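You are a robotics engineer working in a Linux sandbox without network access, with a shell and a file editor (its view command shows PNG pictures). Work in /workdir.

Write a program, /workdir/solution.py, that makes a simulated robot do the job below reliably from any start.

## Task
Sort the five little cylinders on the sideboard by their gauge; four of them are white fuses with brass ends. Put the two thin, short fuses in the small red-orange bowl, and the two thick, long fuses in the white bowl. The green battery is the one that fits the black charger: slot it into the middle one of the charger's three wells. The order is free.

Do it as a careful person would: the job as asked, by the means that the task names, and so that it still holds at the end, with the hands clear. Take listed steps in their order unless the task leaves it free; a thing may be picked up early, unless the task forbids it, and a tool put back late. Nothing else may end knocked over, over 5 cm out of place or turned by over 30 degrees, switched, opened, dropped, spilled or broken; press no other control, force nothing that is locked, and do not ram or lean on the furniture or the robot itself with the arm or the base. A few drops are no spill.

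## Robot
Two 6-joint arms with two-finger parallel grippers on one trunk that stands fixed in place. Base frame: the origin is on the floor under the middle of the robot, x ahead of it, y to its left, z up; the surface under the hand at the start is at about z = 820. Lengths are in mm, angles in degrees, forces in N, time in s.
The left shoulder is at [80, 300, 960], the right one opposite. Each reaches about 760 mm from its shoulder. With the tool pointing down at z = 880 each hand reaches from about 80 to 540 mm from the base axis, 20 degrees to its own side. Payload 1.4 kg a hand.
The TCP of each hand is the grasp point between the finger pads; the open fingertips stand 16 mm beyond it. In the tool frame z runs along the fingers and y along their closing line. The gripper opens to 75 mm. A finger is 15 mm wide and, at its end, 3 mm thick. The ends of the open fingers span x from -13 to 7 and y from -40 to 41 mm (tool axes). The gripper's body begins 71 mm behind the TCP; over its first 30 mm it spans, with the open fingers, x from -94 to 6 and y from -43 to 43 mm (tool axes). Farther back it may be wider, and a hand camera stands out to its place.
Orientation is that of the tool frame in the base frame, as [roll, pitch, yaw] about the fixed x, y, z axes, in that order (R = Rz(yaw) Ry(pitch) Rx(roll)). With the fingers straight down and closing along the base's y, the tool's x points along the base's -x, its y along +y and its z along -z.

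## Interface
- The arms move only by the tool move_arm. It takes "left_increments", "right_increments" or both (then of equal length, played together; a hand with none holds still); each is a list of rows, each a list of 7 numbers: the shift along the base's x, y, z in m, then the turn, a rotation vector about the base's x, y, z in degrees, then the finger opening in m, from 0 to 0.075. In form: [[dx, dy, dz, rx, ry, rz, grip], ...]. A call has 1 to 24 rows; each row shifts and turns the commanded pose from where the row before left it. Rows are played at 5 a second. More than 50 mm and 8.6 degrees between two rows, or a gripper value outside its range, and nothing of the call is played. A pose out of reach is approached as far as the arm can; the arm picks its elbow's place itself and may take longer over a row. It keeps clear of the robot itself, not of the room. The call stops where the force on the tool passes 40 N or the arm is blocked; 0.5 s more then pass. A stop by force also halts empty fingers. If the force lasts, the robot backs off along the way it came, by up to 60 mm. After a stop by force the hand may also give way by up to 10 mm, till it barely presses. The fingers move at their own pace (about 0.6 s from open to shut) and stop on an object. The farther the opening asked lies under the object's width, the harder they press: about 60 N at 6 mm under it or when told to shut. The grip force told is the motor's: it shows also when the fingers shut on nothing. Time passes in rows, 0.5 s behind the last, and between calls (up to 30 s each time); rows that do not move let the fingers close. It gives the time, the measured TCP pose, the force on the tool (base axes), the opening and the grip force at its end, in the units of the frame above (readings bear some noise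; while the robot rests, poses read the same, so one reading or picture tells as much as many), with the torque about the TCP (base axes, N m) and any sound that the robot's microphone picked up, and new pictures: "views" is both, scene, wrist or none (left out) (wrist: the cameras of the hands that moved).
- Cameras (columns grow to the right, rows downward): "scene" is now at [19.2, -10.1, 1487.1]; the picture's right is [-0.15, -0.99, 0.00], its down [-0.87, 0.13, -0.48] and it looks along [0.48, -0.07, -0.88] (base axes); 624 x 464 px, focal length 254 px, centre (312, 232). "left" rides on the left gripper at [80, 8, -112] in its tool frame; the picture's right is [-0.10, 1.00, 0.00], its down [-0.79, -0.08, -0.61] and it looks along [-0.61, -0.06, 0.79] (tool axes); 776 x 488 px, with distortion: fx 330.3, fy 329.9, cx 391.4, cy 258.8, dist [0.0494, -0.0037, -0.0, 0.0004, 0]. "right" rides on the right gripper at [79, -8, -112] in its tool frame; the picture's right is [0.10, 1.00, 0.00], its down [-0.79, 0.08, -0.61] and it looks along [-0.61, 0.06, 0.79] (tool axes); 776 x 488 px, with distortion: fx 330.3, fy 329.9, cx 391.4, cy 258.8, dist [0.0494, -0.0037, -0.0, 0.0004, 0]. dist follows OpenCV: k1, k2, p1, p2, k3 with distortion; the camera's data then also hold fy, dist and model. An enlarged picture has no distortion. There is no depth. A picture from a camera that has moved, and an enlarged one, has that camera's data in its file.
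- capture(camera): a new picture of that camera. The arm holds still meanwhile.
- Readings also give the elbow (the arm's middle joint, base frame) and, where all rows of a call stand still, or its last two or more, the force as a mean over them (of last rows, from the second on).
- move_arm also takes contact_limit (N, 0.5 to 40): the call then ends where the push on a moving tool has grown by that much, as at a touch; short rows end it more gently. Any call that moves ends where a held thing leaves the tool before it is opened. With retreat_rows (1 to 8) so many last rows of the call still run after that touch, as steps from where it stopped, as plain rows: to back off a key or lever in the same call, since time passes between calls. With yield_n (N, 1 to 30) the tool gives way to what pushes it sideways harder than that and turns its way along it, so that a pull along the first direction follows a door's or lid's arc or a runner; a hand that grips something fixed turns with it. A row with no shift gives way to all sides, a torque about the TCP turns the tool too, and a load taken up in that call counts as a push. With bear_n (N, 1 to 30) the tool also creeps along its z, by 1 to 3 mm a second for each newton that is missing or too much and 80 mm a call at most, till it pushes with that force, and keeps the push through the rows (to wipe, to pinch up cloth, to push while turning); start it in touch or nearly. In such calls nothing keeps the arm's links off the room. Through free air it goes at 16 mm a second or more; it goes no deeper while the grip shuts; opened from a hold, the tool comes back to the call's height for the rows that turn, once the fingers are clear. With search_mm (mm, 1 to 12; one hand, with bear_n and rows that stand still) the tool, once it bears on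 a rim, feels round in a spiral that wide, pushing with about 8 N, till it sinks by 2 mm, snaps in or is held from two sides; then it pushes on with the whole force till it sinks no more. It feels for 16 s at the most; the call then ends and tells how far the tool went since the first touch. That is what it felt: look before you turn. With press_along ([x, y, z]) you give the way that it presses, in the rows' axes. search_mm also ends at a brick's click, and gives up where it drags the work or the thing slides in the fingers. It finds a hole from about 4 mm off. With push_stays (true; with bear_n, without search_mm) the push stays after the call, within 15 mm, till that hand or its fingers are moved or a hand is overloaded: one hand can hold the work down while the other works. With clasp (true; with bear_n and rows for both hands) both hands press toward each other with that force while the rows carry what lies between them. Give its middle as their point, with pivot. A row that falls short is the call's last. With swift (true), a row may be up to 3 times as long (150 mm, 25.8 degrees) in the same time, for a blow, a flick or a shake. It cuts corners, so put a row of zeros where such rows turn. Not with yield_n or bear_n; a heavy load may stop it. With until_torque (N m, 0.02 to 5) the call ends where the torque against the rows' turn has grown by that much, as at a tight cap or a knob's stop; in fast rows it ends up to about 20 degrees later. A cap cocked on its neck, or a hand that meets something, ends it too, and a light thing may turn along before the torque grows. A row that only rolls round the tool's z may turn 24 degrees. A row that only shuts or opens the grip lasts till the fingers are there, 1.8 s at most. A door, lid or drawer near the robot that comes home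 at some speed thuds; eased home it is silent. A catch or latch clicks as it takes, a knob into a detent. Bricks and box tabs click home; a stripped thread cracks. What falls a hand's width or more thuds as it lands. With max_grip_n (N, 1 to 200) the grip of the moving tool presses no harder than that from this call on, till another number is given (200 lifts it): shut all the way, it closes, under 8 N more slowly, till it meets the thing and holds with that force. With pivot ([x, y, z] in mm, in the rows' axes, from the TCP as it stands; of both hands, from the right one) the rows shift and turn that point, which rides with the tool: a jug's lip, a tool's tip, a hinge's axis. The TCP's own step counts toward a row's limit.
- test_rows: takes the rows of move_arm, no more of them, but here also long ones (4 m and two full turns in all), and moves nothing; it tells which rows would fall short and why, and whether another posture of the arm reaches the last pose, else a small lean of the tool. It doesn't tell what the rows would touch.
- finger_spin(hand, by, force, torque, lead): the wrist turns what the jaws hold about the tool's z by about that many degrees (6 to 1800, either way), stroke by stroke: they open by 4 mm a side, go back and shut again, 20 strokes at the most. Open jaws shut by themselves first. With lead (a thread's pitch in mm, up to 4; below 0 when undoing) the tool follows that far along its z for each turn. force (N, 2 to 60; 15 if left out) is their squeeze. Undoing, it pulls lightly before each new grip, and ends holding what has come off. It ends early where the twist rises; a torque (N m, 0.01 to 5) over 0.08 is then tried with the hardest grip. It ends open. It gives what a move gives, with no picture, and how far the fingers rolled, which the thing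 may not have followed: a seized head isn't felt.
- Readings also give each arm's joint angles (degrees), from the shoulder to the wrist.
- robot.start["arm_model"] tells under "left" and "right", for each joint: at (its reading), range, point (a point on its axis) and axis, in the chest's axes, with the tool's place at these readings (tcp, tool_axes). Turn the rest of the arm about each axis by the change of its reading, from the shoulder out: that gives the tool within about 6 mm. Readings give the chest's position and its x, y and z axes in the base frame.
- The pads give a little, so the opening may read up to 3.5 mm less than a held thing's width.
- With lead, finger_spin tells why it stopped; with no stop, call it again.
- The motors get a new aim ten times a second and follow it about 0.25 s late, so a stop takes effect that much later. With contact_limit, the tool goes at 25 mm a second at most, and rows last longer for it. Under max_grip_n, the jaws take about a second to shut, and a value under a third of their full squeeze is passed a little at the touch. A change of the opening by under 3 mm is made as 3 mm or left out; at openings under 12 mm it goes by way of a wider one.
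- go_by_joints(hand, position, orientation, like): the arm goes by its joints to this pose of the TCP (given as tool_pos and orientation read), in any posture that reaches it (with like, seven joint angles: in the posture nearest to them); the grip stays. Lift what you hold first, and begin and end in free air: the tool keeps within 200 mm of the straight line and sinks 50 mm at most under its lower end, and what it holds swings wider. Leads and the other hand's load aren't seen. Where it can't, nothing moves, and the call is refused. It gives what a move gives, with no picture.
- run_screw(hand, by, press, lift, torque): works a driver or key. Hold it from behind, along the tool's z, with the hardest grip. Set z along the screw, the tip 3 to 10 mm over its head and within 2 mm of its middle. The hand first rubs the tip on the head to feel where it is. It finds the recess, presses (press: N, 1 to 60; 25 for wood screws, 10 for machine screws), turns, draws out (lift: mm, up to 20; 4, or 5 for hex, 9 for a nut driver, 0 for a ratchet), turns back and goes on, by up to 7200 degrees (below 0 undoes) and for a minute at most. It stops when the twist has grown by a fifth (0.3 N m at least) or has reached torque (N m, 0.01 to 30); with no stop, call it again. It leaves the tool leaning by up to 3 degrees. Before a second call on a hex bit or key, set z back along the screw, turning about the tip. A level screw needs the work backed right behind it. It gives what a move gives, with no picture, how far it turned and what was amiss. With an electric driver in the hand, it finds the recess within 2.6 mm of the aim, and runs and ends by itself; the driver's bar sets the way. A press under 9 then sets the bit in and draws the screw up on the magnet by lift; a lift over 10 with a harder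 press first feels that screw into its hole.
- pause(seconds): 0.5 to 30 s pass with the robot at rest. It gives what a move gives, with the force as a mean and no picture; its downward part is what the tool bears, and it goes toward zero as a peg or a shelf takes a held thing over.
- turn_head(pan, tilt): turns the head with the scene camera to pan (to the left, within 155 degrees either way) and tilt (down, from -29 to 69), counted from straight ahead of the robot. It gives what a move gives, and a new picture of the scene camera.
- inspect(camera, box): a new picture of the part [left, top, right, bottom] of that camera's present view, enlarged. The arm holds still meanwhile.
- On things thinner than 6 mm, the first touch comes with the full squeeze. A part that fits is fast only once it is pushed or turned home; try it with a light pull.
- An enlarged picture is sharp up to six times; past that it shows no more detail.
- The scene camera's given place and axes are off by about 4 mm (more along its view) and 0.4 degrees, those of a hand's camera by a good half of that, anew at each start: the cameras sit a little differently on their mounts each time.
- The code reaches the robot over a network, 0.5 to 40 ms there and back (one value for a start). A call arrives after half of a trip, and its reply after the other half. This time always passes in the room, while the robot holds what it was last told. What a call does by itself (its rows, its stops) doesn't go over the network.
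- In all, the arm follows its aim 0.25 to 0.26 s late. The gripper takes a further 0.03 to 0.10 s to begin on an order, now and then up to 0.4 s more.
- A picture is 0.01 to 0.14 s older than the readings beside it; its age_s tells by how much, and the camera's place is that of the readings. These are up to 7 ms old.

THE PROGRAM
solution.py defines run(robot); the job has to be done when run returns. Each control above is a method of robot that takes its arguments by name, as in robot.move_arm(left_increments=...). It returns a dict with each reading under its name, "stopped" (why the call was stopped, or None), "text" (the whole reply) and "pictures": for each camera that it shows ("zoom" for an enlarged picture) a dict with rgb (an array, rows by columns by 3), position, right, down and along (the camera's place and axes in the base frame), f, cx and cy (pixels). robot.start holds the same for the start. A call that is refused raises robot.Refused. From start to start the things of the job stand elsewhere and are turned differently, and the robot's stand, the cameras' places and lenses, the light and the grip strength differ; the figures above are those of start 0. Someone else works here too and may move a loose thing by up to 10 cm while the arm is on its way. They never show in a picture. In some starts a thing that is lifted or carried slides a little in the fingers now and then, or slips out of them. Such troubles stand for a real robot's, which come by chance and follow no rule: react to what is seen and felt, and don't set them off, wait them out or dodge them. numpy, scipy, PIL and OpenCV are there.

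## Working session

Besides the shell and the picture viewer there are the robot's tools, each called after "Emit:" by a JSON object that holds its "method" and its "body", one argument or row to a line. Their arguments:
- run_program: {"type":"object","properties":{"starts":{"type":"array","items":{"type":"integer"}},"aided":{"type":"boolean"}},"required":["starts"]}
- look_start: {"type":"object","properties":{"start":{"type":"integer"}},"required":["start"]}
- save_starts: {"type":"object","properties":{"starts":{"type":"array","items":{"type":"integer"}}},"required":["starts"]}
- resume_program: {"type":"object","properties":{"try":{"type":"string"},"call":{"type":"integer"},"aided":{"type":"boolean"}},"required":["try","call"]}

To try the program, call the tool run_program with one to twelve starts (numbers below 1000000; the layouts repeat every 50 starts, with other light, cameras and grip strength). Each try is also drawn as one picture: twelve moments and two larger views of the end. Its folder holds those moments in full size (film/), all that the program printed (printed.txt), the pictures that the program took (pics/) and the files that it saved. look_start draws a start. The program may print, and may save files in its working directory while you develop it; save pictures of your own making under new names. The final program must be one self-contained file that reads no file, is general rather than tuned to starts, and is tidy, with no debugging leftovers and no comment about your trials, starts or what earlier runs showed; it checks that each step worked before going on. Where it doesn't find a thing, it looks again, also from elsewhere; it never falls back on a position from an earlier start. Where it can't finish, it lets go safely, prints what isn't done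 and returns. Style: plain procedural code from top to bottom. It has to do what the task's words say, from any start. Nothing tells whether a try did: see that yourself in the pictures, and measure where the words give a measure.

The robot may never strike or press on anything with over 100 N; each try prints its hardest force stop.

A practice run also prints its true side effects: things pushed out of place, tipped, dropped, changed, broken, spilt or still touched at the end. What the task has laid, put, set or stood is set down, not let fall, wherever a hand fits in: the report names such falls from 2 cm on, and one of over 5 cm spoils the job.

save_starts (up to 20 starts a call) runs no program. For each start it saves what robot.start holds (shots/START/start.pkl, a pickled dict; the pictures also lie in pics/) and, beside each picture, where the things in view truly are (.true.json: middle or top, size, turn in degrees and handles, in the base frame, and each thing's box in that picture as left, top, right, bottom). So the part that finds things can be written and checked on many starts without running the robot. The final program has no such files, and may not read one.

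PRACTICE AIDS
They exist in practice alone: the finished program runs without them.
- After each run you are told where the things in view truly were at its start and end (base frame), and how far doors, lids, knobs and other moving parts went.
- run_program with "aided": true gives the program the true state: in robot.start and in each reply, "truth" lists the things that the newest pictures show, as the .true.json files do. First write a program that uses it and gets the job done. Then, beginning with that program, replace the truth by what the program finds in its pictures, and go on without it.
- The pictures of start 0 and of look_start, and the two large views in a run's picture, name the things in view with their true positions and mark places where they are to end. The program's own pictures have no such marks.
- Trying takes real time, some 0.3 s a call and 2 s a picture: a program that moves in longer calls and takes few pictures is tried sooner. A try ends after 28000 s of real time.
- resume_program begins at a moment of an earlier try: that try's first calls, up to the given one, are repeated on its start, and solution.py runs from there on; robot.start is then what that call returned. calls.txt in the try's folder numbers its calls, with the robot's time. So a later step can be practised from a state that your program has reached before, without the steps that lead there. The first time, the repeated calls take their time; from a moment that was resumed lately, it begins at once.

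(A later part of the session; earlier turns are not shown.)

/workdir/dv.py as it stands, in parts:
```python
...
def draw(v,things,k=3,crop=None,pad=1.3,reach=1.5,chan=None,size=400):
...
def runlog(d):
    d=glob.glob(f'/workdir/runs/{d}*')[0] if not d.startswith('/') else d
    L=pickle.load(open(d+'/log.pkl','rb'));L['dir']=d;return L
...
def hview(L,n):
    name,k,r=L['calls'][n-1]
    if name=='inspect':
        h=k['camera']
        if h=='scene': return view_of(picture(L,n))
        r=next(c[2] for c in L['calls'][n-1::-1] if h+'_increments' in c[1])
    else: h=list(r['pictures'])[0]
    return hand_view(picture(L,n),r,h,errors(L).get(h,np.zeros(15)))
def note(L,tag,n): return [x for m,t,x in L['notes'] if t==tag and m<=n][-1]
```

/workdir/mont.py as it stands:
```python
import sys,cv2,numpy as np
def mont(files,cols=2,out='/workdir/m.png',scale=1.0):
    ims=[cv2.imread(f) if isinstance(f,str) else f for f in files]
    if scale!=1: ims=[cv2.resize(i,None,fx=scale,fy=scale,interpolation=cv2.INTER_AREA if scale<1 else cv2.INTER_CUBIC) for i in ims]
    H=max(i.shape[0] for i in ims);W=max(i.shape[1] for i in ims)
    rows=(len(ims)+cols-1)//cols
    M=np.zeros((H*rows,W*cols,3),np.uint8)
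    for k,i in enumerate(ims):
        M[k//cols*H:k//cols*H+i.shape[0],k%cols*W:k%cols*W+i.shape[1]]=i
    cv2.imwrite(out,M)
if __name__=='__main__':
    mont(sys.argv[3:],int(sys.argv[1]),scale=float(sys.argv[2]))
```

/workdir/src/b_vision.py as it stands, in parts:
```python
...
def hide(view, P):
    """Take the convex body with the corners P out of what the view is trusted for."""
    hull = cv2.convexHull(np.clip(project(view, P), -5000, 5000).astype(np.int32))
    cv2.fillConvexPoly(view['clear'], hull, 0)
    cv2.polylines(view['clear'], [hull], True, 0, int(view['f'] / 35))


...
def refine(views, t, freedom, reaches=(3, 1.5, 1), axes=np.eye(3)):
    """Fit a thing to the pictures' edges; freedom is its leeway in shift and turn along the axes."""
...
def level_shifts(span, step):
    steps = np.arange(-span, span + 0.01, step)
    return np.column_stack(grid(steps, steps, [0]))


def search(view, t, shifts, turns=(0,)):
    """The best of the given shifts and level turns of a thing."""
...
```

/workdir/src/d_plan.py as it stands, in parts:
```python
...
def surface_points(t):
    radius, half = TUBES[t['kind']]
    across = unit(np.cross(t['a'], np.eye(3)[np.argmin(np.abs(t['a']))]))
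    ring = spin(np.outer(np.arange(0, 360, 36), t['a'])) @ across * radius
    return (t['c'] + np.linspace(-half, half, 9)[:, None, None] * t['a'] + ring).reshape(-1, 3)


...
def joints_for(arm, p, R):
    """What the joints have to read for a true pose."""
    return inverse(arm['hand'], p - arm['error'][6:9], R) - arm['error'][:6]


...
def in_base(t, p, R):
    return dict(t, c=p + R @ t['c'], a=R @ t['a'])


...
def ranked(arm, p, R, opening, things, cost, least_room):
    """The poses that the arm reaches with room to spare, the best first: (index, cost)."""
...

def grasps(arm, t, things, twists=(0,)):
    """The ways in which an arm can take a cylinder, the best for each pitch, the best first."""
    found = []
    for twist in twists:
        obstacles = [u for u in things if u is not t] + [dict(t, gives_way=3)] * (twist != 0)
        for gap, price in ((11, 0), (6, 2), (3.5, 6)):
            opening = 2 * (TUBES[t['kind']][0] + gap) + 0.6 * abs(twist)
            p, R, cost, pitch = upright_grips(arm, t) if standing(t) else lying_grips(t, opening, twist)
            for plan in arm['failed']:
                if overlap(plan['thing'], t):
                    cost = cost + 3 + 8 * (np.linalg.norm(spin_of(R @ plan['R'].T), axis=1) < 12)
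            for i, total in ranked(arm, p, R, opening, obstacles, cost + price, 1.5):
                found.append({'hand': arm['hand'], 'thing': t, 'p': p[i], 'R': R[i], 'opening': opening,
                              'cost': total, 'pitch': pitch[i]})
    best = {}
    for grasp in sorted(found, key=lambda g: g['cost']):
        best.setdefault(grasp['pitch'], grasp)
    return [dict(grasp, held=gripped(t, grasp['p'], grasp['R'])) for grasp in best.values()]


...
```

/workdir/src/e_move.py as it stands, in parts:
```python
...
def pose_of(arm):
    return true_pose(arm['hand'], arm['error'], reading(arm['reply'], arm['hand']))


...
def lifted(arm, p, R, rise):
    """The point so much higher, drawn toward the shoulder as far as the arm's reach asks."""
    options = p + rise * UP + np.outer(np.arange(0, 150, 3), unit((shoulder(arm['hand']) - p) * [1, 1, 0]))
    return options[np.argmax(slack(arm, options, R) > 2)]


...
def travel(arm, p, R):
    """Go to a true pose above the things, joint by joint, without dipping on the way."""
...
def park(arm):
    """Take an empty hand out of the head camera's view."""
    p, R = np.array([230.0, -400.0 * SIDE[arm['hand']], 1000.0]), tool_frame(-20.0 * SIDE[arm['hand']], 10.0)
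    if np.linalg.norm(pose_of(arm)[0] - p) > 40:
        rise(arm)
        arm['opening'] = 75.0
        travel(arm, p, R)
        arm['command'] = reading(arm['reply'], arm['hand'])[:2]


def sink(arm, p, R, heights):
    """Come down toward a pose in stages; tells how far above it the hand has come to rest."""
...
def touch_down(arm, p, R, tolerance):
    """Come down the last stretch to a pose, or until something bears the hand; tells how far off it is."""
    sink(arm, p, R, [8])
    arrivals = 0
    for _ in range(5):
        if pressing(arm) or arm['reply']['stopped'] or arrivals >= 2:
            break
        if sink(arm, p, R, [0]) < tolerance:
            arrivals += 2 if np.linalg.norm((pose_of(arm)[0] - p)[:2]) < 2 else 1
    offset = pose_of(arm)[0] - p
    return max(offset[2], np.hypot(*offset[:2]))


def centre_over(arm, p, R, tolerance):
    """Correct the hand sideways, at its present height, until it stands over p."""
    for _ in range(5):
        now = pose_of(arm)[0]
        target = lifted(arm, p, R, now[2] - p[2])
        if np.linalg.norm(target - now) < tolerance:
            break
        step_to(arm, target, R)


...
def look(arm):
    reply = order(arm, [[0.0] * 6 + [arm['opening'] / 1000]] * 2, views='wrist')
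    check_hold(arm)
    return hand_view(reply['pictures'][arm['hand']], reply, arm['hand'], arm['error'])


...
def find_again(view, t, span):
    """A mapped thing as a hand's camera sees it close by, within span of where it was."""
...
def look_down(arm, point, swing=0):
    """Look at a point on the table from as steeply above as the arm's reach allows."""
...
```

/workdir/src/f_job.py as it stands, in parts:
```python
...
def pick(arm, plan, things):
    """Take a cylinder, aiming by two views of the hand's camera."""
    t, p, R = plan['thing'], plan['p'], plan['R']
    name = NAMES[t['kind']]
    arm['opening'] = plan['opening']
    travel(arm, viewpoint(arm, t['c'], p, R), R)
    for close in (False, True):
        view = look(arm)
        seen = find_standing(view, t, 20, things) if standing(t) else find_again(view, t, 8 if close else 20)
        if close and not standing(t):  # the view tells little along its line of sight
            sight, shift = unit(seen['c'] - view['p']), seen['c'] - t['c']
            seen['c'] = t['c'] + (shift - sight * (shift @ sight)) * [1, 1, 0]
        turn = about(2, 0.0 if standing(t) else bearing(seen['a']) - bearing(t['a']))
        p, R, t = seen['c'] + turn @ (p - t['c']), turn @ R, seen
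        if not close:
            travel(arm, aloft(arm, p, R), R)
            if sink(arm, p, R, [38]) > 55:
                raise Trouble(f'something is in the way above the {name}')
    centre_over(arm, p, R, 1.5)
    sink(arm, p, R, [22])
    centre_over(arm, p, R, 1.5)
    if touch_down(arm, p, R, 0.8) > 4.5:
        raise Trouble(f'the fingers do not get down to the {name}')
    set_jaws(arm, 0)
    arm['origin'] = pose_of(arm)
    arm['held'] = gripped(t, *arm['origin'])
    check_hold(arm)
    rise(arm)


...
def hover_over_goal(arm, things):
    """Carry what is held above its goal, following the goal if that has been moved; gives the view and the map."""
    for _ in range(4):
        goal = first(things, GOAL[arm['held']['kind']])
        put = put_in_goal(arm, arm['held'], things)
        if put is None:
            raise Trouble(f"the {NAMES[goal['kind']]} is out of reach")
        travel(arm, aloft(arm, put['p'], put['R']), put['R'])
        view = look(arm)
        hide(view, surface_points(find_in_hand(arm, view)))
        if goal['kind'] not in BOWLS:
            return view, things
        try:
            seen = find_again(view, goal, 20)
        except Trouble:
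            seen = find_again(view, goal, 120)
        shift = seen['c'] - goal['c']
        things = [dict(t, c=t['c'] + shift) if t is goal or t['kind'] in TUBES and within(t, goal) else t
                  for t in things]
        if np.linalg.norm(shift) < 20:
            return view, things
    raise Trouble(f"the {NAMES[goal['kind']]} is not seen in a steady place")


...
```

View /workdir/m.png

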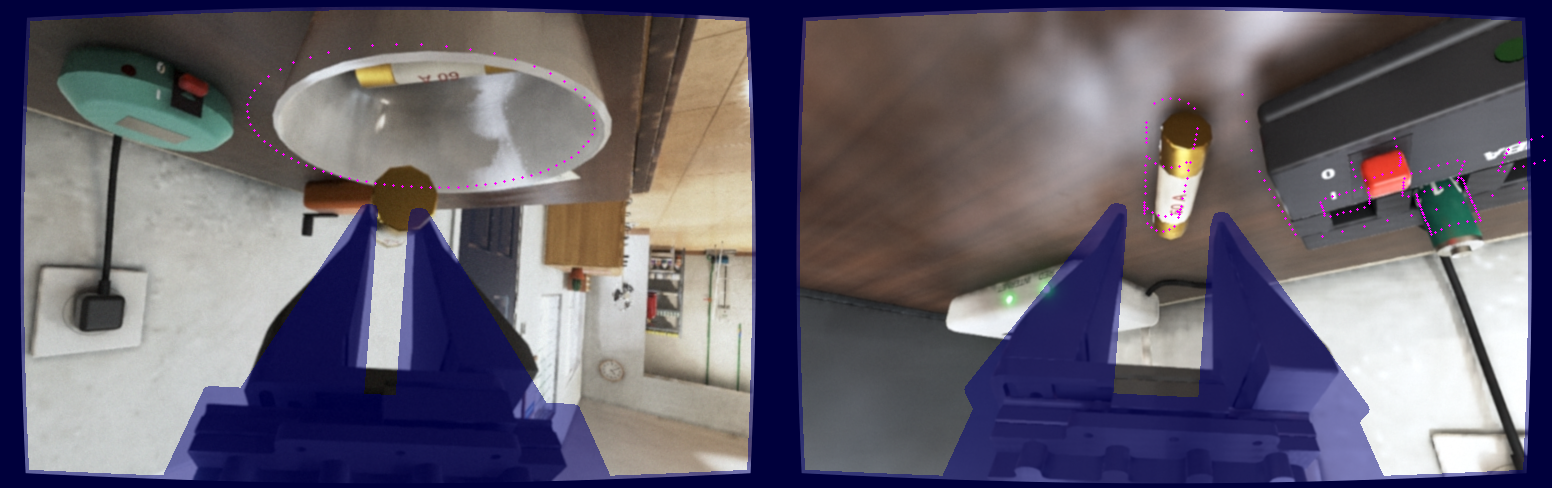

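```bash
cd /workdir && python3 - <<'EOF'
p='src/e_move.py';s=open(p).read()
s=s.replace('''    arm['opening'] = 75.0
    travel(arm, lifted(arm, p, R, 0), R)
    return look(arm)
''','''    arm['opening'] = 0.0 if arm['held'] else 75.0
    travel(arm, lifted(arm, p, R, 0), R)
    return look(arm)
''')
s=s.replace('''        if np.linalg.norm(target - now) < tolerance:
''','''        if np.linalg.norm((now - p)[:2]) < np.linalg.norm((target - p)[:2]) + tolerance:
''')
s=s.replace('''    """Correct the hand sideways, at its present height, until it stands over p."""''','''    """Correct the hand sideways, at its present height, until it stands as nearly over p as it reaches."""''')
s=s.replace("    return max(offset[2], np.hypot(*offset[:2]))","    return max(offset[2], 0.6 * np.hypot(*offset[:2]))")
open(p,'w').write(s)
p='src/f_job.py';s=open(p).read()
s=s.replace('''        except Trouble:
            seen = find_again(view, goal, 120)
''','''        except Trouble:
            view = look_down(arm, goal['c'])
            hide(view, surface_points(in_base(arm['held'], *pose_of(arm))))
            seen = find_again(view, goal, 120)
''')
s=s.replace("            if sink(arm, p, R, [38]) > 55:","            if all(sink(arm, p, R, [38]) > 55 for _ in range(2)):")
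open(p,'w').write(s)
p='src/d_plan.py' if 'def grasps' in open('src/d_plan.py').read() else 'src/c_arm.py';s=open(p).read()
s=s.replace("for gap, price in ((11, 0), (6, 2), (3.5, 6)):","for gap, price in ((17, 0.6), (11, 0), (6, 2), (3.5, 6)):")
s=s.replace('''            for plan in arm['failed']:
''','''            stretched = np.clip((45 - joints_for(arm, p, R)[:, 2]) / 15, 0, 1)  # such an arm moves in jerks
            cost = cost + price + 0.4 * stretched * (17 - gap)
            for plan in arm['failed']:
''')
s=s.replace("ranked(arm, p, R, opening, obstacles, cost + price, 1.5)","ranked(arm, p, R, opening, obstacles, cost, 1.5)")
open(p,'w').write(s)
EOF
grep -n "centre_over" src/*.py; cat lay.py; ./mk.sh; (time python3 lay.py 0 15 > l0.txt) 2>&1 | grep real & (python3 lay.py 15 30 > l1.txt); wait; cat l0.txt l1.txt | cut -c1-260
```

```text
src/e_move.py:148:def centre_over(arm, p, R, tolerance):
src/f_job.py:34:    centre_over(arm, p, R, 1.5)
src/f_job.py:36:    centre_over(arm, p, R, 1.5)
src/f_job.py:55:    centre_over(arm, p, R, 2.5)
src/f_job.py:165:            centre_over(arm, p, R, 1.0)
src/f_job.py:171:        centre_over(arm, p, R, 0.7)
from dv import *
def from_truth(T):
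    out=[]
    for t in T:
        n=t['name'];c=np.array(t.get('centre',t.get('top')),float)
        if 'fuse' in n:
            k='thin' if '30' in n else 'thick';c[2]=820+TUBES[k][0];out.append(thing(k,c,heading(t['yaw']+90.)))
        elif n=='rechargeable battery': out.append(thing('battery',c))
        elif 'bowl' in n: c[2]=820;out.append(thing('red' if 'salsa' in n else 'white',c))
        elif 'well' in n: c[2]=856;out.append(thing('charger',c,[1,0,0]))
    return out
def layout(s):
    T={}
    for c in ['scene','left','right']:
        for t in json.load(open(f'shots/{s}/pics/000_{c}.true.json'))['things']: T[(t['name'],tuple(t.get('centre',t.get('top'))))]=t
    return from_truth(T.values())
if __name__=='__main__':
  arms=[{'hand':h,'error':np.zeros(15),'failed':[]} for h in SIDE]
  for s in range(int(sys.argv[1]),int(sys.argv[2])):
    M=layout(s);t0=time.time()
    if not first(M,'red'): M.append(thing('red',[500,-330,820]))
    if not first(M,'white'): M.append(thing('white',[480,300,820]))
    W=first(M,'charger')['c'];line=[]
    for t in M:
        if t['kind'] in TUBES:
            p=direct_plan(arms,t,M)
            if p is None or p['cost']>12:
                X,Y=grid(np.arange(W[0]-195,W[0]-80,20),range(-100,101,20));S=np.c_[X,Y,0*X+820]
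                room=np.min([distance(S+[0,0,10],u) for u in M if u is not t],0)
                S=S[np.argsort(-np.minimum(room,70)+0.2*np.linalg.norm(S-[430,0,820],axis=1))]
                p2=relay_plan(arms,t,M,S,(0,)) or relay_plan(arms,t,M,S,(-45,-30,-15,15,30,45))
                if p is None or (p2 and p2['cost']<p['cost']): p=p2
            line.append(f"{t['kind'][:4]}:"+(f"NONE{t['c'][:2]}{bearing(t['a']):.0f}" if p is None else f"{p['hand'][0]}{'R' if p['relay'] else ''}{p['pitch']:.0f}/{p['cost']:.0f}"))
    print(s,W[:2],' '.join(line),'%.1fs'%(time.time()-t0),flush=True)
1632 solution.py
real	0m45.305s
0 [650.  20.] thin:r10/2 thin:r10/2 thic:rR15/5 thic:l10/0 batt:r60/3 6.5s
1 [700. -30.] thin:r10/3 thin:r40/5 thic:rR25/18 thic:l20/7 batt:r60/3 1.6s
2 [650. -30.] thin:r10/2 thin:r40/3 thic:l35/1 thic:l25/1 batt:l60/3 1.3s
3 [700. -80.] thin:r30/3 thin:r45/9 thic:rR20/8 thic:l30/1 batt:r60/3 2.1s
4 [600.  20.] thin:r10/2 thin:r45/5 thic:l40/3 thic:l15/0 batt:l60/3 2.7s
5 [700.  20.] thin:r25/2 thin:r35/3 thic:rR50/16 thic:l10/0 batt:l60/3 3.0s
6 [600.  20.] thin:r25/2 thin:r10/2 thic:l40/5 thic:l10/0 batt:l60/3 2.6s
7 [650. -80.] thin:r30/3 thin:r10/2 thic:r45/6 thic:l35/1 batt:l60/3 1.8s
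8 [650. -30.] thin:r10/2 thin:r10/3 thic:rR35/6 thic:l20/1 batt:r60/3 5.7s
9 [650. -30.] thin:r15/2 thin:r10/2 thic:r50/10 thic:l10/0 batt:l60/3 2.3s
10 [700.  20.] thin:r30/3 thin:lR40/7 thic:l35/1 thic:l25/1 batt:l60/3 3.4s
11 [650.  20.] thin:r10/2 thin:r20/2 thic:l40/2 thic:l15/1 batt:l60/3 3.2s
12 [650.  20.] thin:r20/3 thin:r40/5 thic:l35/5 thic:l10/0 batt:l60/3 2.2s
13 [650. -30.] thin:r10/2 thin:r10/2 thic:rR45/6 thic:l10/0 batt:l60/3 3.1s
14 [700. -30.] thin:r15/2 thin:r25/2 thic:rR30/6 thic:l10/0 batt:r60/4 3.1s
15 [700. -80.] thin:r30/7 thin:r20/2 thic:rR40/6 thic:l35/1 batt:r60/4 3.7s
16 [650. -30.] thin:r20/2 thin:r10/8 thic:rR30/6 thic:l10/0 batt:l60/3 4.6s
17 [600. -30.] thin:r10/2 thin:r10/2 thic:rR20/5 thic:l10/0 batt:l60/3 5.8s
18 [650. -30.] thin:r10/2 thin:r30/3 thic:rR20/5 thic:l10/0 batt:l60/3 2.7s
19 [700.  20.] thin:r15/2 thin:r45/5 thic:l45/5 thic:l10/0 batt:l60/3 0.9s
20 [600.  20.] thin:r10/2 thin:r25/2 thic:rR10/4 thic:l10/0 batt:l60/3 5.5s
21 [600.  20.] thin:r10/2 thin:l50/8 thic:l20/1 thic:l25/1 batt:l60/3 2.3s
22 [650.  20.] thin:r10/2 thin:r50/7 thic:l35/1 thic:l10/0 batt:l60/3 1.7s
23 [650.  20.] thin:r40/3 thin:r35/3 thic:l30/1 thic:l10/1 batt:l60/3 1.3s
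24 [600. -30.] thin:r10/2 thin:r10/2 thic:r35/1 thic:r35/2 batt:l55/3 3.2s
25 [600.  20.] thin:r10/2 thin:r20/2 thic:l40/12 thic:l10/0 batt:r60/3 2.8s
26 [600.  20.] thin:r10/2 thin:r35/3 thic:l15/0 thic:l10/0 batt:l60/3 1.8s
27 [700.  20.] thin:r30/3 thin:r30/4 thic:rR35/12 thic:l25/5 batt:l60/3 3.0s
28 [650. -30.] thin:r20/2 thin:r20/2 thic:l35/1 thic:l10/0 batt:l60/3 2.7s
29 [600.  20.] thin:r10/2 thin:r10/2 thic:l40/3 thic:l10/0 batt:l60/3 3.0s
```

```bash
cd /workdir && sed -n 80,90p runs/013_start14/calls.txt | cut -c1-150
```

```text
80 176.4 s move_arm
81 177.3 s move_arm
82 178.6 s move_arm
83 180.5 s move_arm
84 184.9 s move_arm
85 184.9 s inspect
86 184.9 s inspect
87 184.9 s inspect
88 193.1 s move_arm
89 194.0 s move_arm
90 194.1 s inspect
```

Emit:
{"method": "resume_program", "body": {
  "try": "013_start14",
  "call": 84,
  "aided": true
}}

```text
start 14: the program ran to its end; ended at 719 s after 305 calls; force stops 0; side effects: none; picture: runs/014_start14/film.png
truly, at the start (base frame, mm): 30 A cartridge fuse middle [515.0, -207.0, 827.0], turned 69.0 degrees; salsa bowl middle [581.0, -338.0, 842.0], turned 29.0 degrees; 30 A cartridge fuse middle [573.0, -90.0, 827.0], turned -90.0 degrees; 60 A cartridge fuse middle [624.0, -149.0, 830.0], turned 87.0 degrees; soup bowl middle [539.0, 303.0, 852.0], turned 13.0 degrees; 60 A cartridge fuse middle [480.0, 133.0, 830.0], turned 3.0 degrees; rechargeable battery middle [460.0, -167.0, 845.0], turned 151.0 degrees; charger well 2 top [700.0, -30.0, 832.0], turned -90.0 degrees; key card middle [540.0, 480.0, 821.0], turned 102.0 degrees; vaporiser switch middle [674.0, 190.0, 832.0], slid to -0.0 (shut 0.0, open 8.0); sideboard top drawer middle [587.0, 367.0, 652.0],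 slid to 0.0 (shut 0.0, open 312.0); games drawer middle [596.0, -140.0, 713.0], slid to 0.0 (shut 0.0, open 312.0); mosquito vaporiser middle [730.0, 190.0, 835.0], turned -90.0 degrees; charger switch middle [662.0, -50.0, 863.0], slid to 0.0 (shut 0.0, open 14.0); dynamo torch middle [747.0, 431.0, 840.0], turned -100.0 degrees; router middle [780.0, -330.0, 905.0], turned -90.0 degrees
truly, at the end (base frame, mm): 30 A cartridge fuse middle [580.0, -326.0, 834.0], turned -93.0 degrees; salsa bowl middle [581.0, -338.0, 842.0], turned 29.0 degrees; 30 A cartridge fuse middle [580.0, -344.0, 834.0], turned -98.0 degrees; 60 A cartridge fuse middle [532.0, 319.0, 843.0], turned 105.0 degrees; soup bowl middle [539.0, 303.0, 852.0], turned 13.0 degrees; 60 A cartridge fuse middle [540.0, 299.0, 840.0], turned 96.0 degrees; rechargeable battery middle [699.0, -29.0, 857.0], turned -58.0 degrees; charger well 2 top [700.0, -30.0, 832.0], turned -90.0 degrees; key card middle [540.0, 480.0, 821.0], turned 102.0 degrees; safe key 1 middle [559.0, -626.0, 970.0], slid to -0.0 (shut 0.0, open 2.0); safe key 4 middle [559.0, -626.0, 938.0], slid to -0.0 (shut 0.0, open 2.0); safe key 7 middle [559.0, -626.0, 906.0], slid to -0.0 (shut 0.0, open 2.0); safe key C middle [559.0, -626.0, 874.0], slid to -0.0 (shut 0.0, open 2.0); safe key 2 middle [559.0, -660.0, 970.0], slid to -0.0 (shut 0.0, open 2.0); safe key 5 middle [559.0, -660.0, 938.0], slid to -0.0 (shut 0.0, open 2.0); safe key 8 middle [559.0, -660.0, 906.0], slid to -0.0 (shut 0.0, open 2.0)
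truly, parts that move: vaporiser switch slides from 0 (shut) to 8 (open) mm: -0 at the start, -0 to -0 on the way, -0 at the end; sideboard top drawer slides from 0 (shut) to 312 (open) mm: 0 at the start, 0 to 0 on the way, 0 at the end; games drawer slides from 0 (shut) to 312 (open) mm: 0 at the start, 0 to 0 on the way, 0 at the end; charger switch slides from 0 (shut) to 14 (open) mm: 0 at the start, 0 to 0 on the way, 0 at the end; safe door turns from 0 (shut) to 100 (open) degrees: 0 at the start, 0 to 0 on the way, 0 at the end; bedding drawer slides from 0 (shut) to 312 (open) mm: 0 at the start, 0 to 0 on the way, 0 at the end; torch crank turns from 0 (shut) to 360 (open) degrees: -0 at the start, -0 to -0 on the way, -0 at the end; safe key 1 slides from 0 (shut) to 2 (open) mm: -0 at the start, -0 to -0 on the way, -0 at the end
Setback: the fingers do not get down to the battery.
Setback: the fingers do not get down to the battery.
Done: the fuses are in their bowls and the battery is in the middle well.
```

```bash
cd /workdir && grep -n "choose\|examine\|TROUBLE\|STOP\|feed_in\|pick <\|SOUND" runs/014_start14/out.txt | cut -c1-300; grep -n -B14 "TROUBLE" runs/014_start14/out.txt | cut -c1-200
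```

```text
11: 40  examine <battery [483.0 -101.0 827.0] [-0.87 0.49 0.00] 0.93>
12: 40  choose {hand=right thing=<thin [507.6 -206.2 827.0] [-0.93 0.36 0.00] 0.63> p=[505.4 -205.4 838.4] opening=36.00 cost=2.11 pitch=20.00 held=<thin [1.6 -0.00 11.6] [0.94 -0.00 -0.34] > put_cost=1.71 relay=None}
21: 51  pick <thin [1.2 0.00 9.8] [0.94 0.00 -0.34] > 12.40
34: 70  examine <battery [483.5 -101.3 827.0] [-0.87 0.49 0.00] 0.94>
35: 70  choose {hand=right thing=<thin [565.9 -90.4 827.0] [-1.00 0.01 0.00] 0.72> p=[562.8 -90.4 838.5] opening=36.00 cost=3.44 pitch=25.00 held=<thin [2.0 0.00 11.7] [0.91 0.00 -0.42] > put_cost=2.84 relay=None}
45: 82  pick <thin [3.0 0.00 10.6] [0.90 -0.00 -0.43] > 12.40
58:103  examine <battery [483.5 -101.0 827.0] [-0.87 0.49 0.00] 0.93>
59:103  choose {hand=right thing=<thick [616.3 -149.4 830.2] [1.00 -0.06 -0.00] 0.81> p=[611.9 -149.1 838.1] opening=42.50 cost=5.70 pitch=35.00 held=<thick [0.86 -0.00 9.0] [0.82 -0.00 -0.57] > relay=([506.0 0.00 820.0] -3.93)}
69:115  pick <thick [0.74 0.00 8.2] [0.82 0.00 -0.58] > 19.20
78:135  examine <battery [483.3 -101.3 827.0] [-0.87 0.49 0.00] 0.93>
79:135  choose {hand=left thing=<thick [504.7 -4.6 830.2] [-1.00 0.06 0.00] 0.61> p=[502.3 -4.4 838.4] opening=42.50 cost=0.45 pitch=20.00 held=<thick [0.51 -0.00 8.5] [0.94 0.00 -0.34] > put_cost=0.00 relay=None}
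89:149  pick <thick [-0.17 -0.00 8.0] [0.94 -0.00 -0.34] > 19.20
92:151 !! TROUBLE in find_again the white bowl is not where it was
103:171  examine <battery [483.0 -101.1 827.0] [-0.87 0.49 0.00] 0.90>
104:171  choose {hand=left thing=<battery [483.0 -101.1 827.0] [-0.87 0.49 0.00] 0.90> p=[479.7 -99.3 838.4] opening=36.00 cost=12.00 pitch=30.00 held=<battery [2.4 -0.00 11.7] [0.87 -0.00 -0.50] > relay=([506.0 0.00 820.0] -26.07)}
113:185  pick <battery [3.4 -0.00 12.1] [0.86 0.00 -0.51] > 12.40
122:204  examine <battery [504.5 -1.7 827.0] [-0.90 0.44 -0.00] 0.90>
123:204  choose {hand=right thing=<battery [504.5 -1.7 827.0] [-0.90 0.44 -0.00] 0.90> p=[485.9 7.4 834.4] opening=36.00 cost=7.02 pitch=-130.00 held=<battery [14.2 0.00 16.7] [-0.87 0.00 -0.50] > put_cost=1.30 relay=None}
133:215 !! TROUBLE in pick the fingers do not get down to the battery
135:226  examine <battery [504.5 -1.9 827.0] [-0.90 0.44 -0.00] 0.89>
136:226  choose {hand=right thing=<battery [504.5 -1.9 827.0] [-0.90 0.44 -0.00] 0.89> p=[485.9 7.1 834.4] opening=36.00 cost=17.97 pitch=-130.00 held=<battery [14.2 0.00 16.7] [-0.87 -0.00 -0.50] > put_cost=1.30 relay=None}
146:237 !! TROUBLE in pick the fingers do not get down to the battery
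148:248  examine <battery [504.8 -1.7 827.0] [-0.90 0.44 -0.00] 0.89>
149:248  choose {hand=right thing=<battery [504.8 -1.7 827.0] [-0.90 0.44 -0.00] 0.89> p=[485.0 4.9 837.4] opening=21.00 cost=28.45 pitch=-130.00 held=<battery [12.5 -0.00 19.7] [-0.87 -0.00 -0.50] > put_cost=1.22 relay=None}
160:263  pick <battery [8.8 0.00 21.1] [-0.86 -0.00 -0.51] > 12.80
170:295  feed_in 23.00 22.04 [-0.08 0.49 -22.0] [0.20 -0.04 0.19] lead [3.2 -1.8 -6.7] F [-6.0 -2.2 1.1]
78-135  examine <battery [483.3 -101.3 827.0] [-0.87 0.49 0.00] 0.93>
79-135  choose {hand=left thing=<thick [504.7 -4.6 830.2] [-1.00 0.06 0.00] 0.61> p=[502.3 -4.4 838.4] opening=42.50 cost=0.45 pitch=20.00 held=<thick [0.51 -0.00 8.5] [0.94 0.00 -0.34] > put_cost=0.0
80-139  find_again <thick [503.3 -6.5 829.4] [-1.00 0.08 0.00] 0.86> d [-1.5 -1.9 -0.81]
81-141  sink (38) [-2.8 0.86 31.1] [0.54 1.1 0.08] lead [2.6 -1.1 7.5] F [12.7 -8.4 1.6]
82-142  find_again <thick [504.2 -7.8 828.6] [-1.00 0.08 0.00] 0.86> d [0.96 -1.3 -0.74]
83-143  centre_over [-0.00 -0.01 30.0] [0.20 0.24 -0.11]
84-144  sink (22) [-0.28 0.05 22.0] [-0.11 -0.23 -0.22] lead [2.8 -1.2 8.7] F [10.1 -6.7 1.3]
85-144  centre_over [-0.28 0.05 22.0] [-0.11 -0.23 -0.22]
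86-145  sink (8) [1.2 -1.6 15.1] [-0.32 -0.62 -0.09] lead [1.6 0.34 1.5] F [10.0 -6.4 -0.10]
87-146  sink (0) [0.65 -0.06 2.5] [-0.21 -0.33 -0.05] lead [0.92 0.38 -1.0] F [2.8 -2.4 1.00]
88-147  sink (0) [-0.36 0.38 -0.61] [-0.01 -0.14 -0.08] lead [1.3 0.01 -0.41] F [2.5 -2.5 1.3]
89-149  pick <thick [-0.17 -0.00 8.0] [0.94 -0.00 -0.34] > 19.20
90-151 >find_in_hand <thick [-0.17 -0.00 8.0] [0.94 -0.00 -0.34] >
91-151  find_in_hand <thick [-0.17 -0.00 8.0] [0.94 -0.00 -0.34] >
92:151 !! TROUBLE in find_again the white bowl is not where it was
--
119-192  sink (8) [0.30 -0.22 11.2] [-0.12 -0.32 0.04] lead [4.7 2.2 -7.8] F [1.5 -0.50 1.9]
120-193  sink (0) [-0.29 -0.44 -1.2] [0.01 -0.04 -0.06] lead [5.0 2.7 -6.6] F [-6.6 3.6 1.4]
121-201  survey (<charger [691.6 -31.3 856.0] [1.00 -0.00 0.00] 0.96> <battery [506.0 -1.7 827.0] [-0.90 0.43 0.00] 0.93> <red [571.5 -336.8 820.0] [0.00 -0.00 1.00] 0.92> <white [534.6 300.9 820.0] [
122-204  examine <battery [504.5 -1.7 827.0] [-0.90 0.44 -0.00] 0.90>
123-204  choose {hand=right thing=<battery [504.5 -1.7 827.0] [-0.90 0.44 -0.00] 0.90> p=[485.9 7.4 834.4] opening=36.00 cost=7.02 pitch=-130.00 held=<battery [14.2 0.00 16.7] [-0.87 0.00 -0.50] > put
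124-207  find_again <battery [505.3 1.5 827.2] [-0.90 0.43 -0.00] 1.00> d [0.82 3.2 0.17]
125-209  sink (38) [1.4 2.5 42.6] [0.25 -0.20 0.05] lead [-2.5 -0.49 -7.1] F [0.90 -0.50 1.5]
126-210  find_again <battery [505.3 1.5 827.4] [-0.90 0.43 -0.00] 1.00> d [-0.09 -0.06 0.19]
127-211  centre_over [0.12 0.12 37.9] [-0.20 0.10 0.12]
128-212  sink (22) [0.01 0.32 25.3] [0.04 -0.01 0.17] lead [-2.6 -0.93 -5.7] F [-0.60 -0.60 1.5]
129-212  centre_over [0.01 0.32 25.3] [0.04 -0.01 0.17]
130-213  sink (8) [-1.3 -0.04 9.5] [0.05 -0.01 0.17] lead [-1.4 -0.89 -7.2] F [0.50 -0.90 1.3]
131-214  sink (0) [-0.27 -0.02 5.3] [-0.11 -0.16 0.11] lead [-1.2 -0.91 -12.5] F [-3.1 -4.2 3.5]
132-215  sink (0) [-0.40 0.09 5.3] [-0.29 -0.39 -0.34] lead [-0.87 -1.0 -17.8] F [-0.50 1.00 4.7]
133:215 !! TROUBLE in pick the fingers do not get down to the battery
134-223  survey (<charger [691.6 -31.3 856.0] [1.00 -0.00 0.00] 0.95> <battery [505.9 -1.8 827.0] [-0.90 0.43 0.00] 0.93> <red [571.6 -336.9 820.0] [0.00 -0.00 1.00] 0.92> <white [534.6 301.0 820.0] [
135-226  examine <battery [504.5 -1.9 827.0] [-0.90 0.44 -0.00] 0.89>
136-226  choose {hand=right thing=<battery [504.5 -1.9 827.0] [-0.90 0.44 -0.00] 0.89> p=[485.9 7.1 834.4] opening=36.00 cost=17.97 pitch=-130.00 held=<battery [14.2 0.00 16.7] [-0.87 -0.00 -0.50] > p
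137-229  find_again <battery [505.6 1.4 827.1] [-0.90 0.43 -0.00] 1.00> d [1.1 3.3 0.13]
138-231  sink (38) [0.26 2.6 42.0] [0.16 -0.17 0.26] lead [1.2 -2.8 -7.4] F [3.8 3.2 1.3]
139-232  find_again <battery [505.3 1.5 827.4] [-0.90 0.43 -0.00] 1.00> d [-0.25 0.17 0.27]
140-233  centre_over [-0.05 0.01 38.9] [-0.09 0.15 0.41]
141-234  sink (22) [0.32 0.22 25.3] [-0.14 -0.24 -0.15] lead [0.74 -2.6 -7.6] F [0.80 0.40 2.2]
142-234  centre_over [0.32 0.22 25.3] [-0.14 -0.24 -0.15]
143-235  sink (8) [-0.05 -0.85 8.8] [-0.06 -0.28 -0.10] lead [0.77 -1.8 -8.4] F [0.20 -0.10 2.2]
144-236  sink (0) [-0.64 0.08 5.5] [-0.23 -0.21 -0.00] lead [1.4 -1.9 -13.9] F [-4.8 -5.3 3.4]
145-237  sink (0) [0.14 -1.1 5.3] [-0.41 -0.45 -0.26] lead [1.1 -0.80 -19.2] F [-0.60 0.50 4.8]
146:237 !! TROUBLE in pick the fingers do not get down to the battery
```

View /workdir/runs/014_start14/film.png

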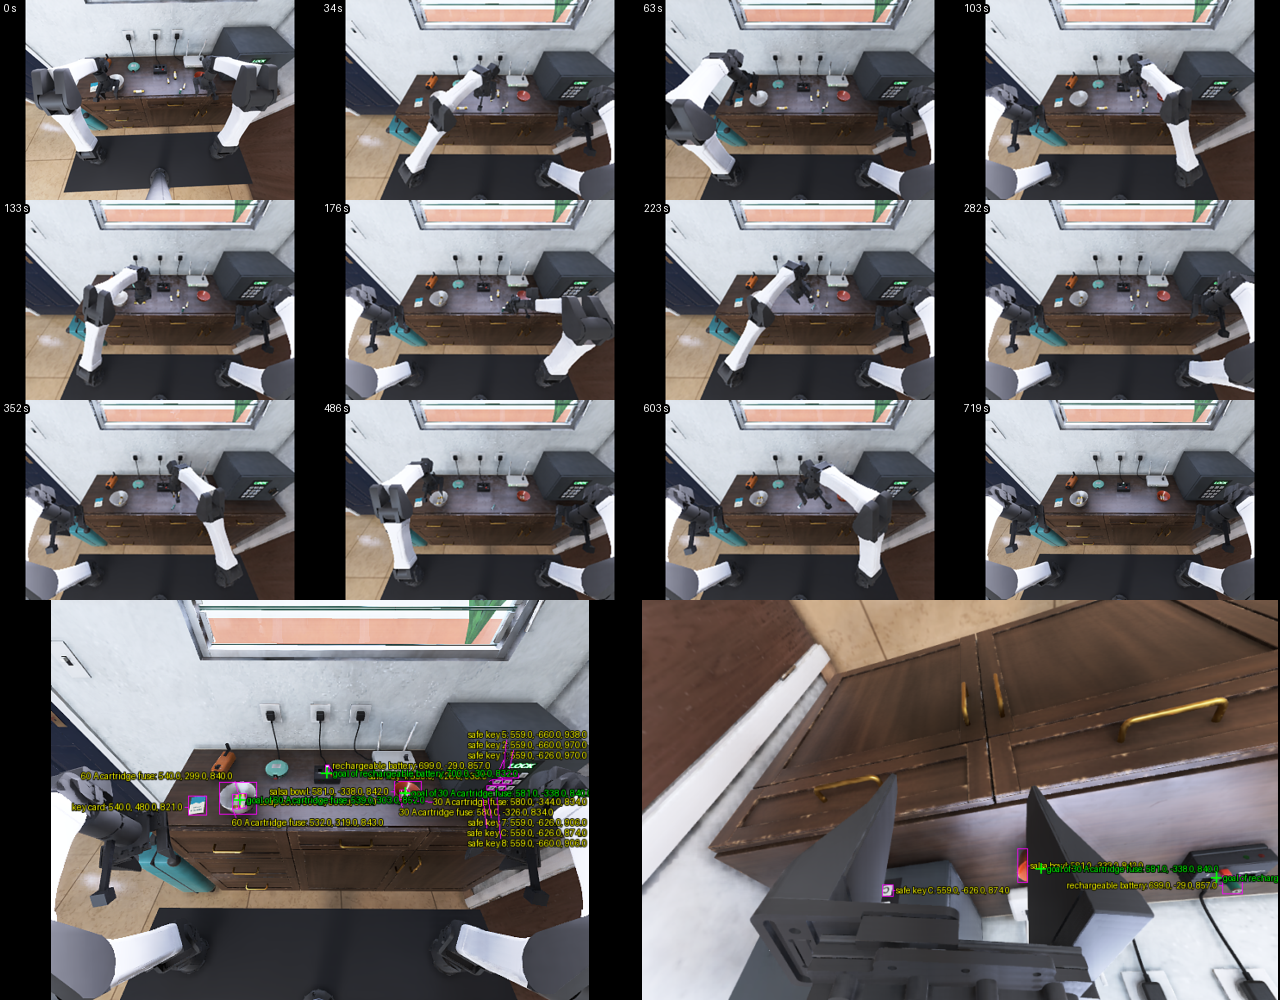

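```bash
cd /workdir && sed -n '93,97p;150,172p' runs/014_start14/out.txt | cut -c1-260; cat > q.py <<'EOF'
from dv import *
ims=[]
L=runlog('014_start14')
for n in (151,153):
    v=hview(L,n);th=[t for t in note(L,'survey',n)[0] if t['kind']=='white']
    g=search(v,th[0],level_shifts(20,2.5));g2=refine([v], g, (5, 5, 1.5, 0.1, 0.1, 5));print(g,g2)
    ims+=[draw(v,[g2],k=1,reach=1.5),draw(v,[g2],k=1,reach=1.5,chan='light')]
mont(ims,2)
EOF
python3 q.py
```

```text
154  find_again <white [532.9 304.2 819.0] [0.00 -0.00 1.00] 0.58> d [-1.6 3.4 -1.0]
154  tubes_in ()
154 >set_down <thick [532.9 304.2 841.7] [-1.00 -0.01 0.00] > [0.34 0.00 -0.94]
156  centre_over [0.19 -0.46 70.3] [-0.12 0.15 -0.01]
157  sink (30) [0.99 1.0 37.0] [-0.11 -0.84 -0.01] lead [1.5 1.3 -3.8] F [2.3 -1.7 3.0]
250  find_again <battery [505.9 2.0 827.0] [-0.91 0.42 -0.00] 1.00> d [1.1 3.7 0.02]
252  sink (38) [-0.16 1.9 40.3] [-0.10 -0.15 0.07] lead [2.9 -2.6 -7.5] F [0.50 0.20 2.0]
253  find_again <battery [506.7 1.2 827.2] [-0.90 0.44 -0.00] 1.00> d [0.77 -0.83 0.14]
255  centre_over [-0.89 0.16 34.6] [-0.36 0.40 0.12]
256  sink (22) [2.7 0.88 28.6] [0.19 -0.06 -0.10] lead [2.1 -4.9 -8.3] F [-1.9 -1.1 1.3]
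257  centre_over [0.88 -0.29 25.7] [0.02 0.16 -0.04]
258  sink (8) [-0.36 1.4 10.6] [0.22 -0.19 0.04] lead [1.5 -6.1 -8.0] F [3.9 3.6 1.8]
259  sink (0) [0.89 -0.44 4.4] [0.26 -0.45 -0.27] lead [0.58 -5.7 -12.4] F [-0.90 0.30 4.5]
260  sink (0) [0.57 -0.14 4.3] [0.03 -0.65 -0.33] lead [-0.08 -5.6 -16.6] F [-2.7 -1.6 3.1]
261  sink (0) [0.67 -0.14 3.9] [-0.11 -0.70 -0.08] lead [-0.83 -5.5 -20.4] F [-3.0 -0.50 5.7]
263  pick <battery [8.8 0.00 21.1] [-0.86 -0.00 -0.51] > 12.80
267 >find_in_hand <battery [8.8 0.00 21.1] [-0.86 -0.00 -0.51] >
267  find_in_hand <battery [8.8 0.00 21.1] [-0.86 -0.00 -0.51] >
271  sink (34 24) [-0.37 0.34 20.3] [-0.13 0.41 0.04] lead [3.9 -2.4 -5.7] F [-2.4 -1.1 0.80]
271  centre_over [-0.37 0.34 20.3] [-0.13 0.41 0.04]
275  sight_battery <battery [688.2 -34.1 899.2] [0.02 0.00 1.00] 0.93> foot [-3.9 -3.0 18.2] <battery [12.5 -1.7 18.9] [-0.87 -0.00 -0.50] 0.93> <battery [8.8 0.00 21.1] [-0.86 -0.00 -0.51] >
277  sink (21 11) [1.0 -0.18 14.7] [0.29 -0.18 -0.03] lead [3.2 -0.91 -9.1] F [-2.8 -1.8 2.0]
278  centre_over [0.71 0.32 14.8] [0.29 -0.18 0.07]
282  sight_battery <battery [692.7 -32.0 895.3] [-0.02 0.00 1.00] 0.90> foot [1.5 -0.77 14.3] <battery [12.8 -2.9 18.9] [-0.86 0.01 -0.51] 0.90> <battery [8.8 0.00 21.1] [-0.86 -0.00 -0.51] >
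284  centre_over [-0.62 -0.14 7.5] [-0.19 0.33 -0.05]
295  feed_in 23.00 22.04 [-0.08 0.49 -22.0] [0.20 -0.04 0.19] lead [3.2 -1.8 -6.7] F [-6.0 -2.2 1.1]
305  survey (<battery [689.5 -30.3 857.0] [0.00 0.00 1.00] 1.89> <red [571.6 -336.8 820.0] [0.00 -0.00 1.00] 0.92> <white [534.6 300.9 820.0] [0.00 -0.00 1.00] 0.85> <charger [691.5 -31.3 856.0] [1.00 -0.00 0.00] 0.77>)
305 cpu 48.88
{'kind': 'white', 'c': array([532. , 303.3, 820. ]), 'a': array([ 0., -0.,  1.]), 'score': np.float64(0.6610212642254624)} {'kind': 'white', 'c': array([531.4, 301.8, 819.8]), 'a': array([-0., -0.,  1.]), 'score': np.float64(0.4458231563797942)}Traceback (most recent call last):
  File "/workdir/q.py", line 5, in <module>
    v=hview(L,n);th=[t for t in note(L,'survey',n)[0] if t['kind']=='white']
  File "/workdir/dv.py", line 40, in hview
    else: h=list(r['pictures'])[0]
            ~~~~~~~~~~~~~~~~~~~^^^
IndexError: list index out of range
```

View /workdir/m.png

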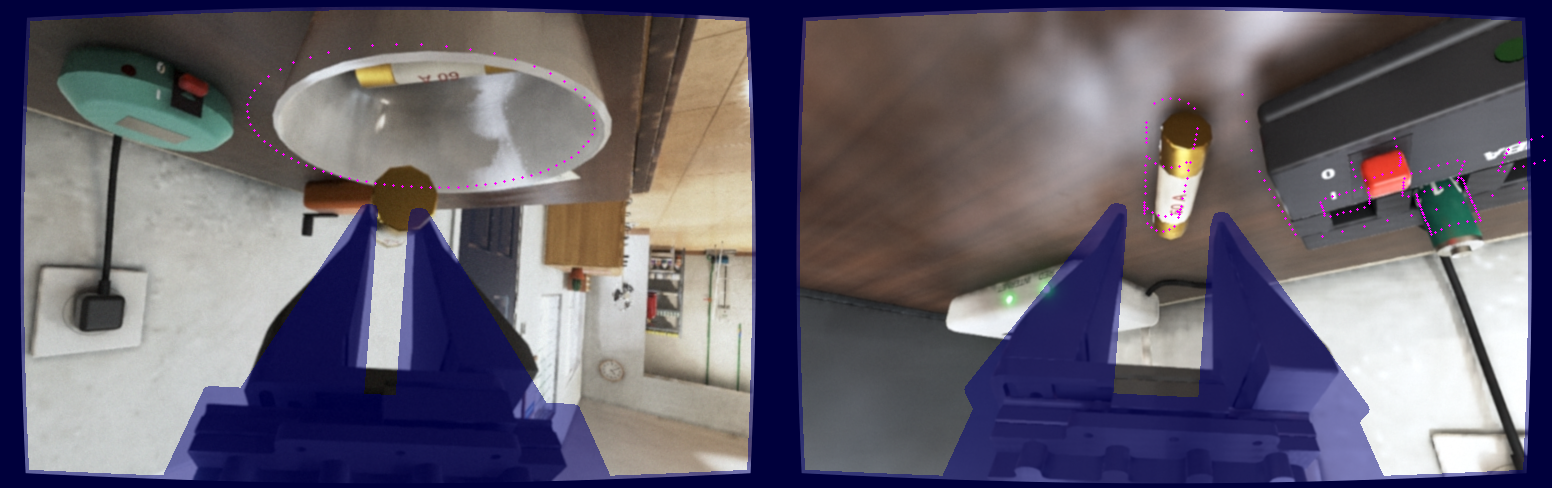

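```bash
cd /workdir && sed -i 's/(151,153)/(151,154)/' q.py && python3 q.py
```

```text
{'kind': 'white', 'c': array([532. , 303.3, 820. ]), 'a': array([ 0., -0.,  1.]), 'score': np.float64(0.6610212642254624)} {'kind': 'white', 'c': array([531.4, 301.8, 819.8]), 'a': array([-0., -0.,  1.]), 'score': np.float64(0.4458231563797942)}
{'kind': 'white', 'c': array([532. , 305.8, 820. ]), 'a': array([ 0., -0.,  1.]), 'score': np.float64(0.5945020128157814)} {'kind': 'white', 'c': array([532.4, 304.7, 819.1]), 'a': array([ 0., -0.,  1.]), 'score': np.float64(0.5940634564962805)}
```

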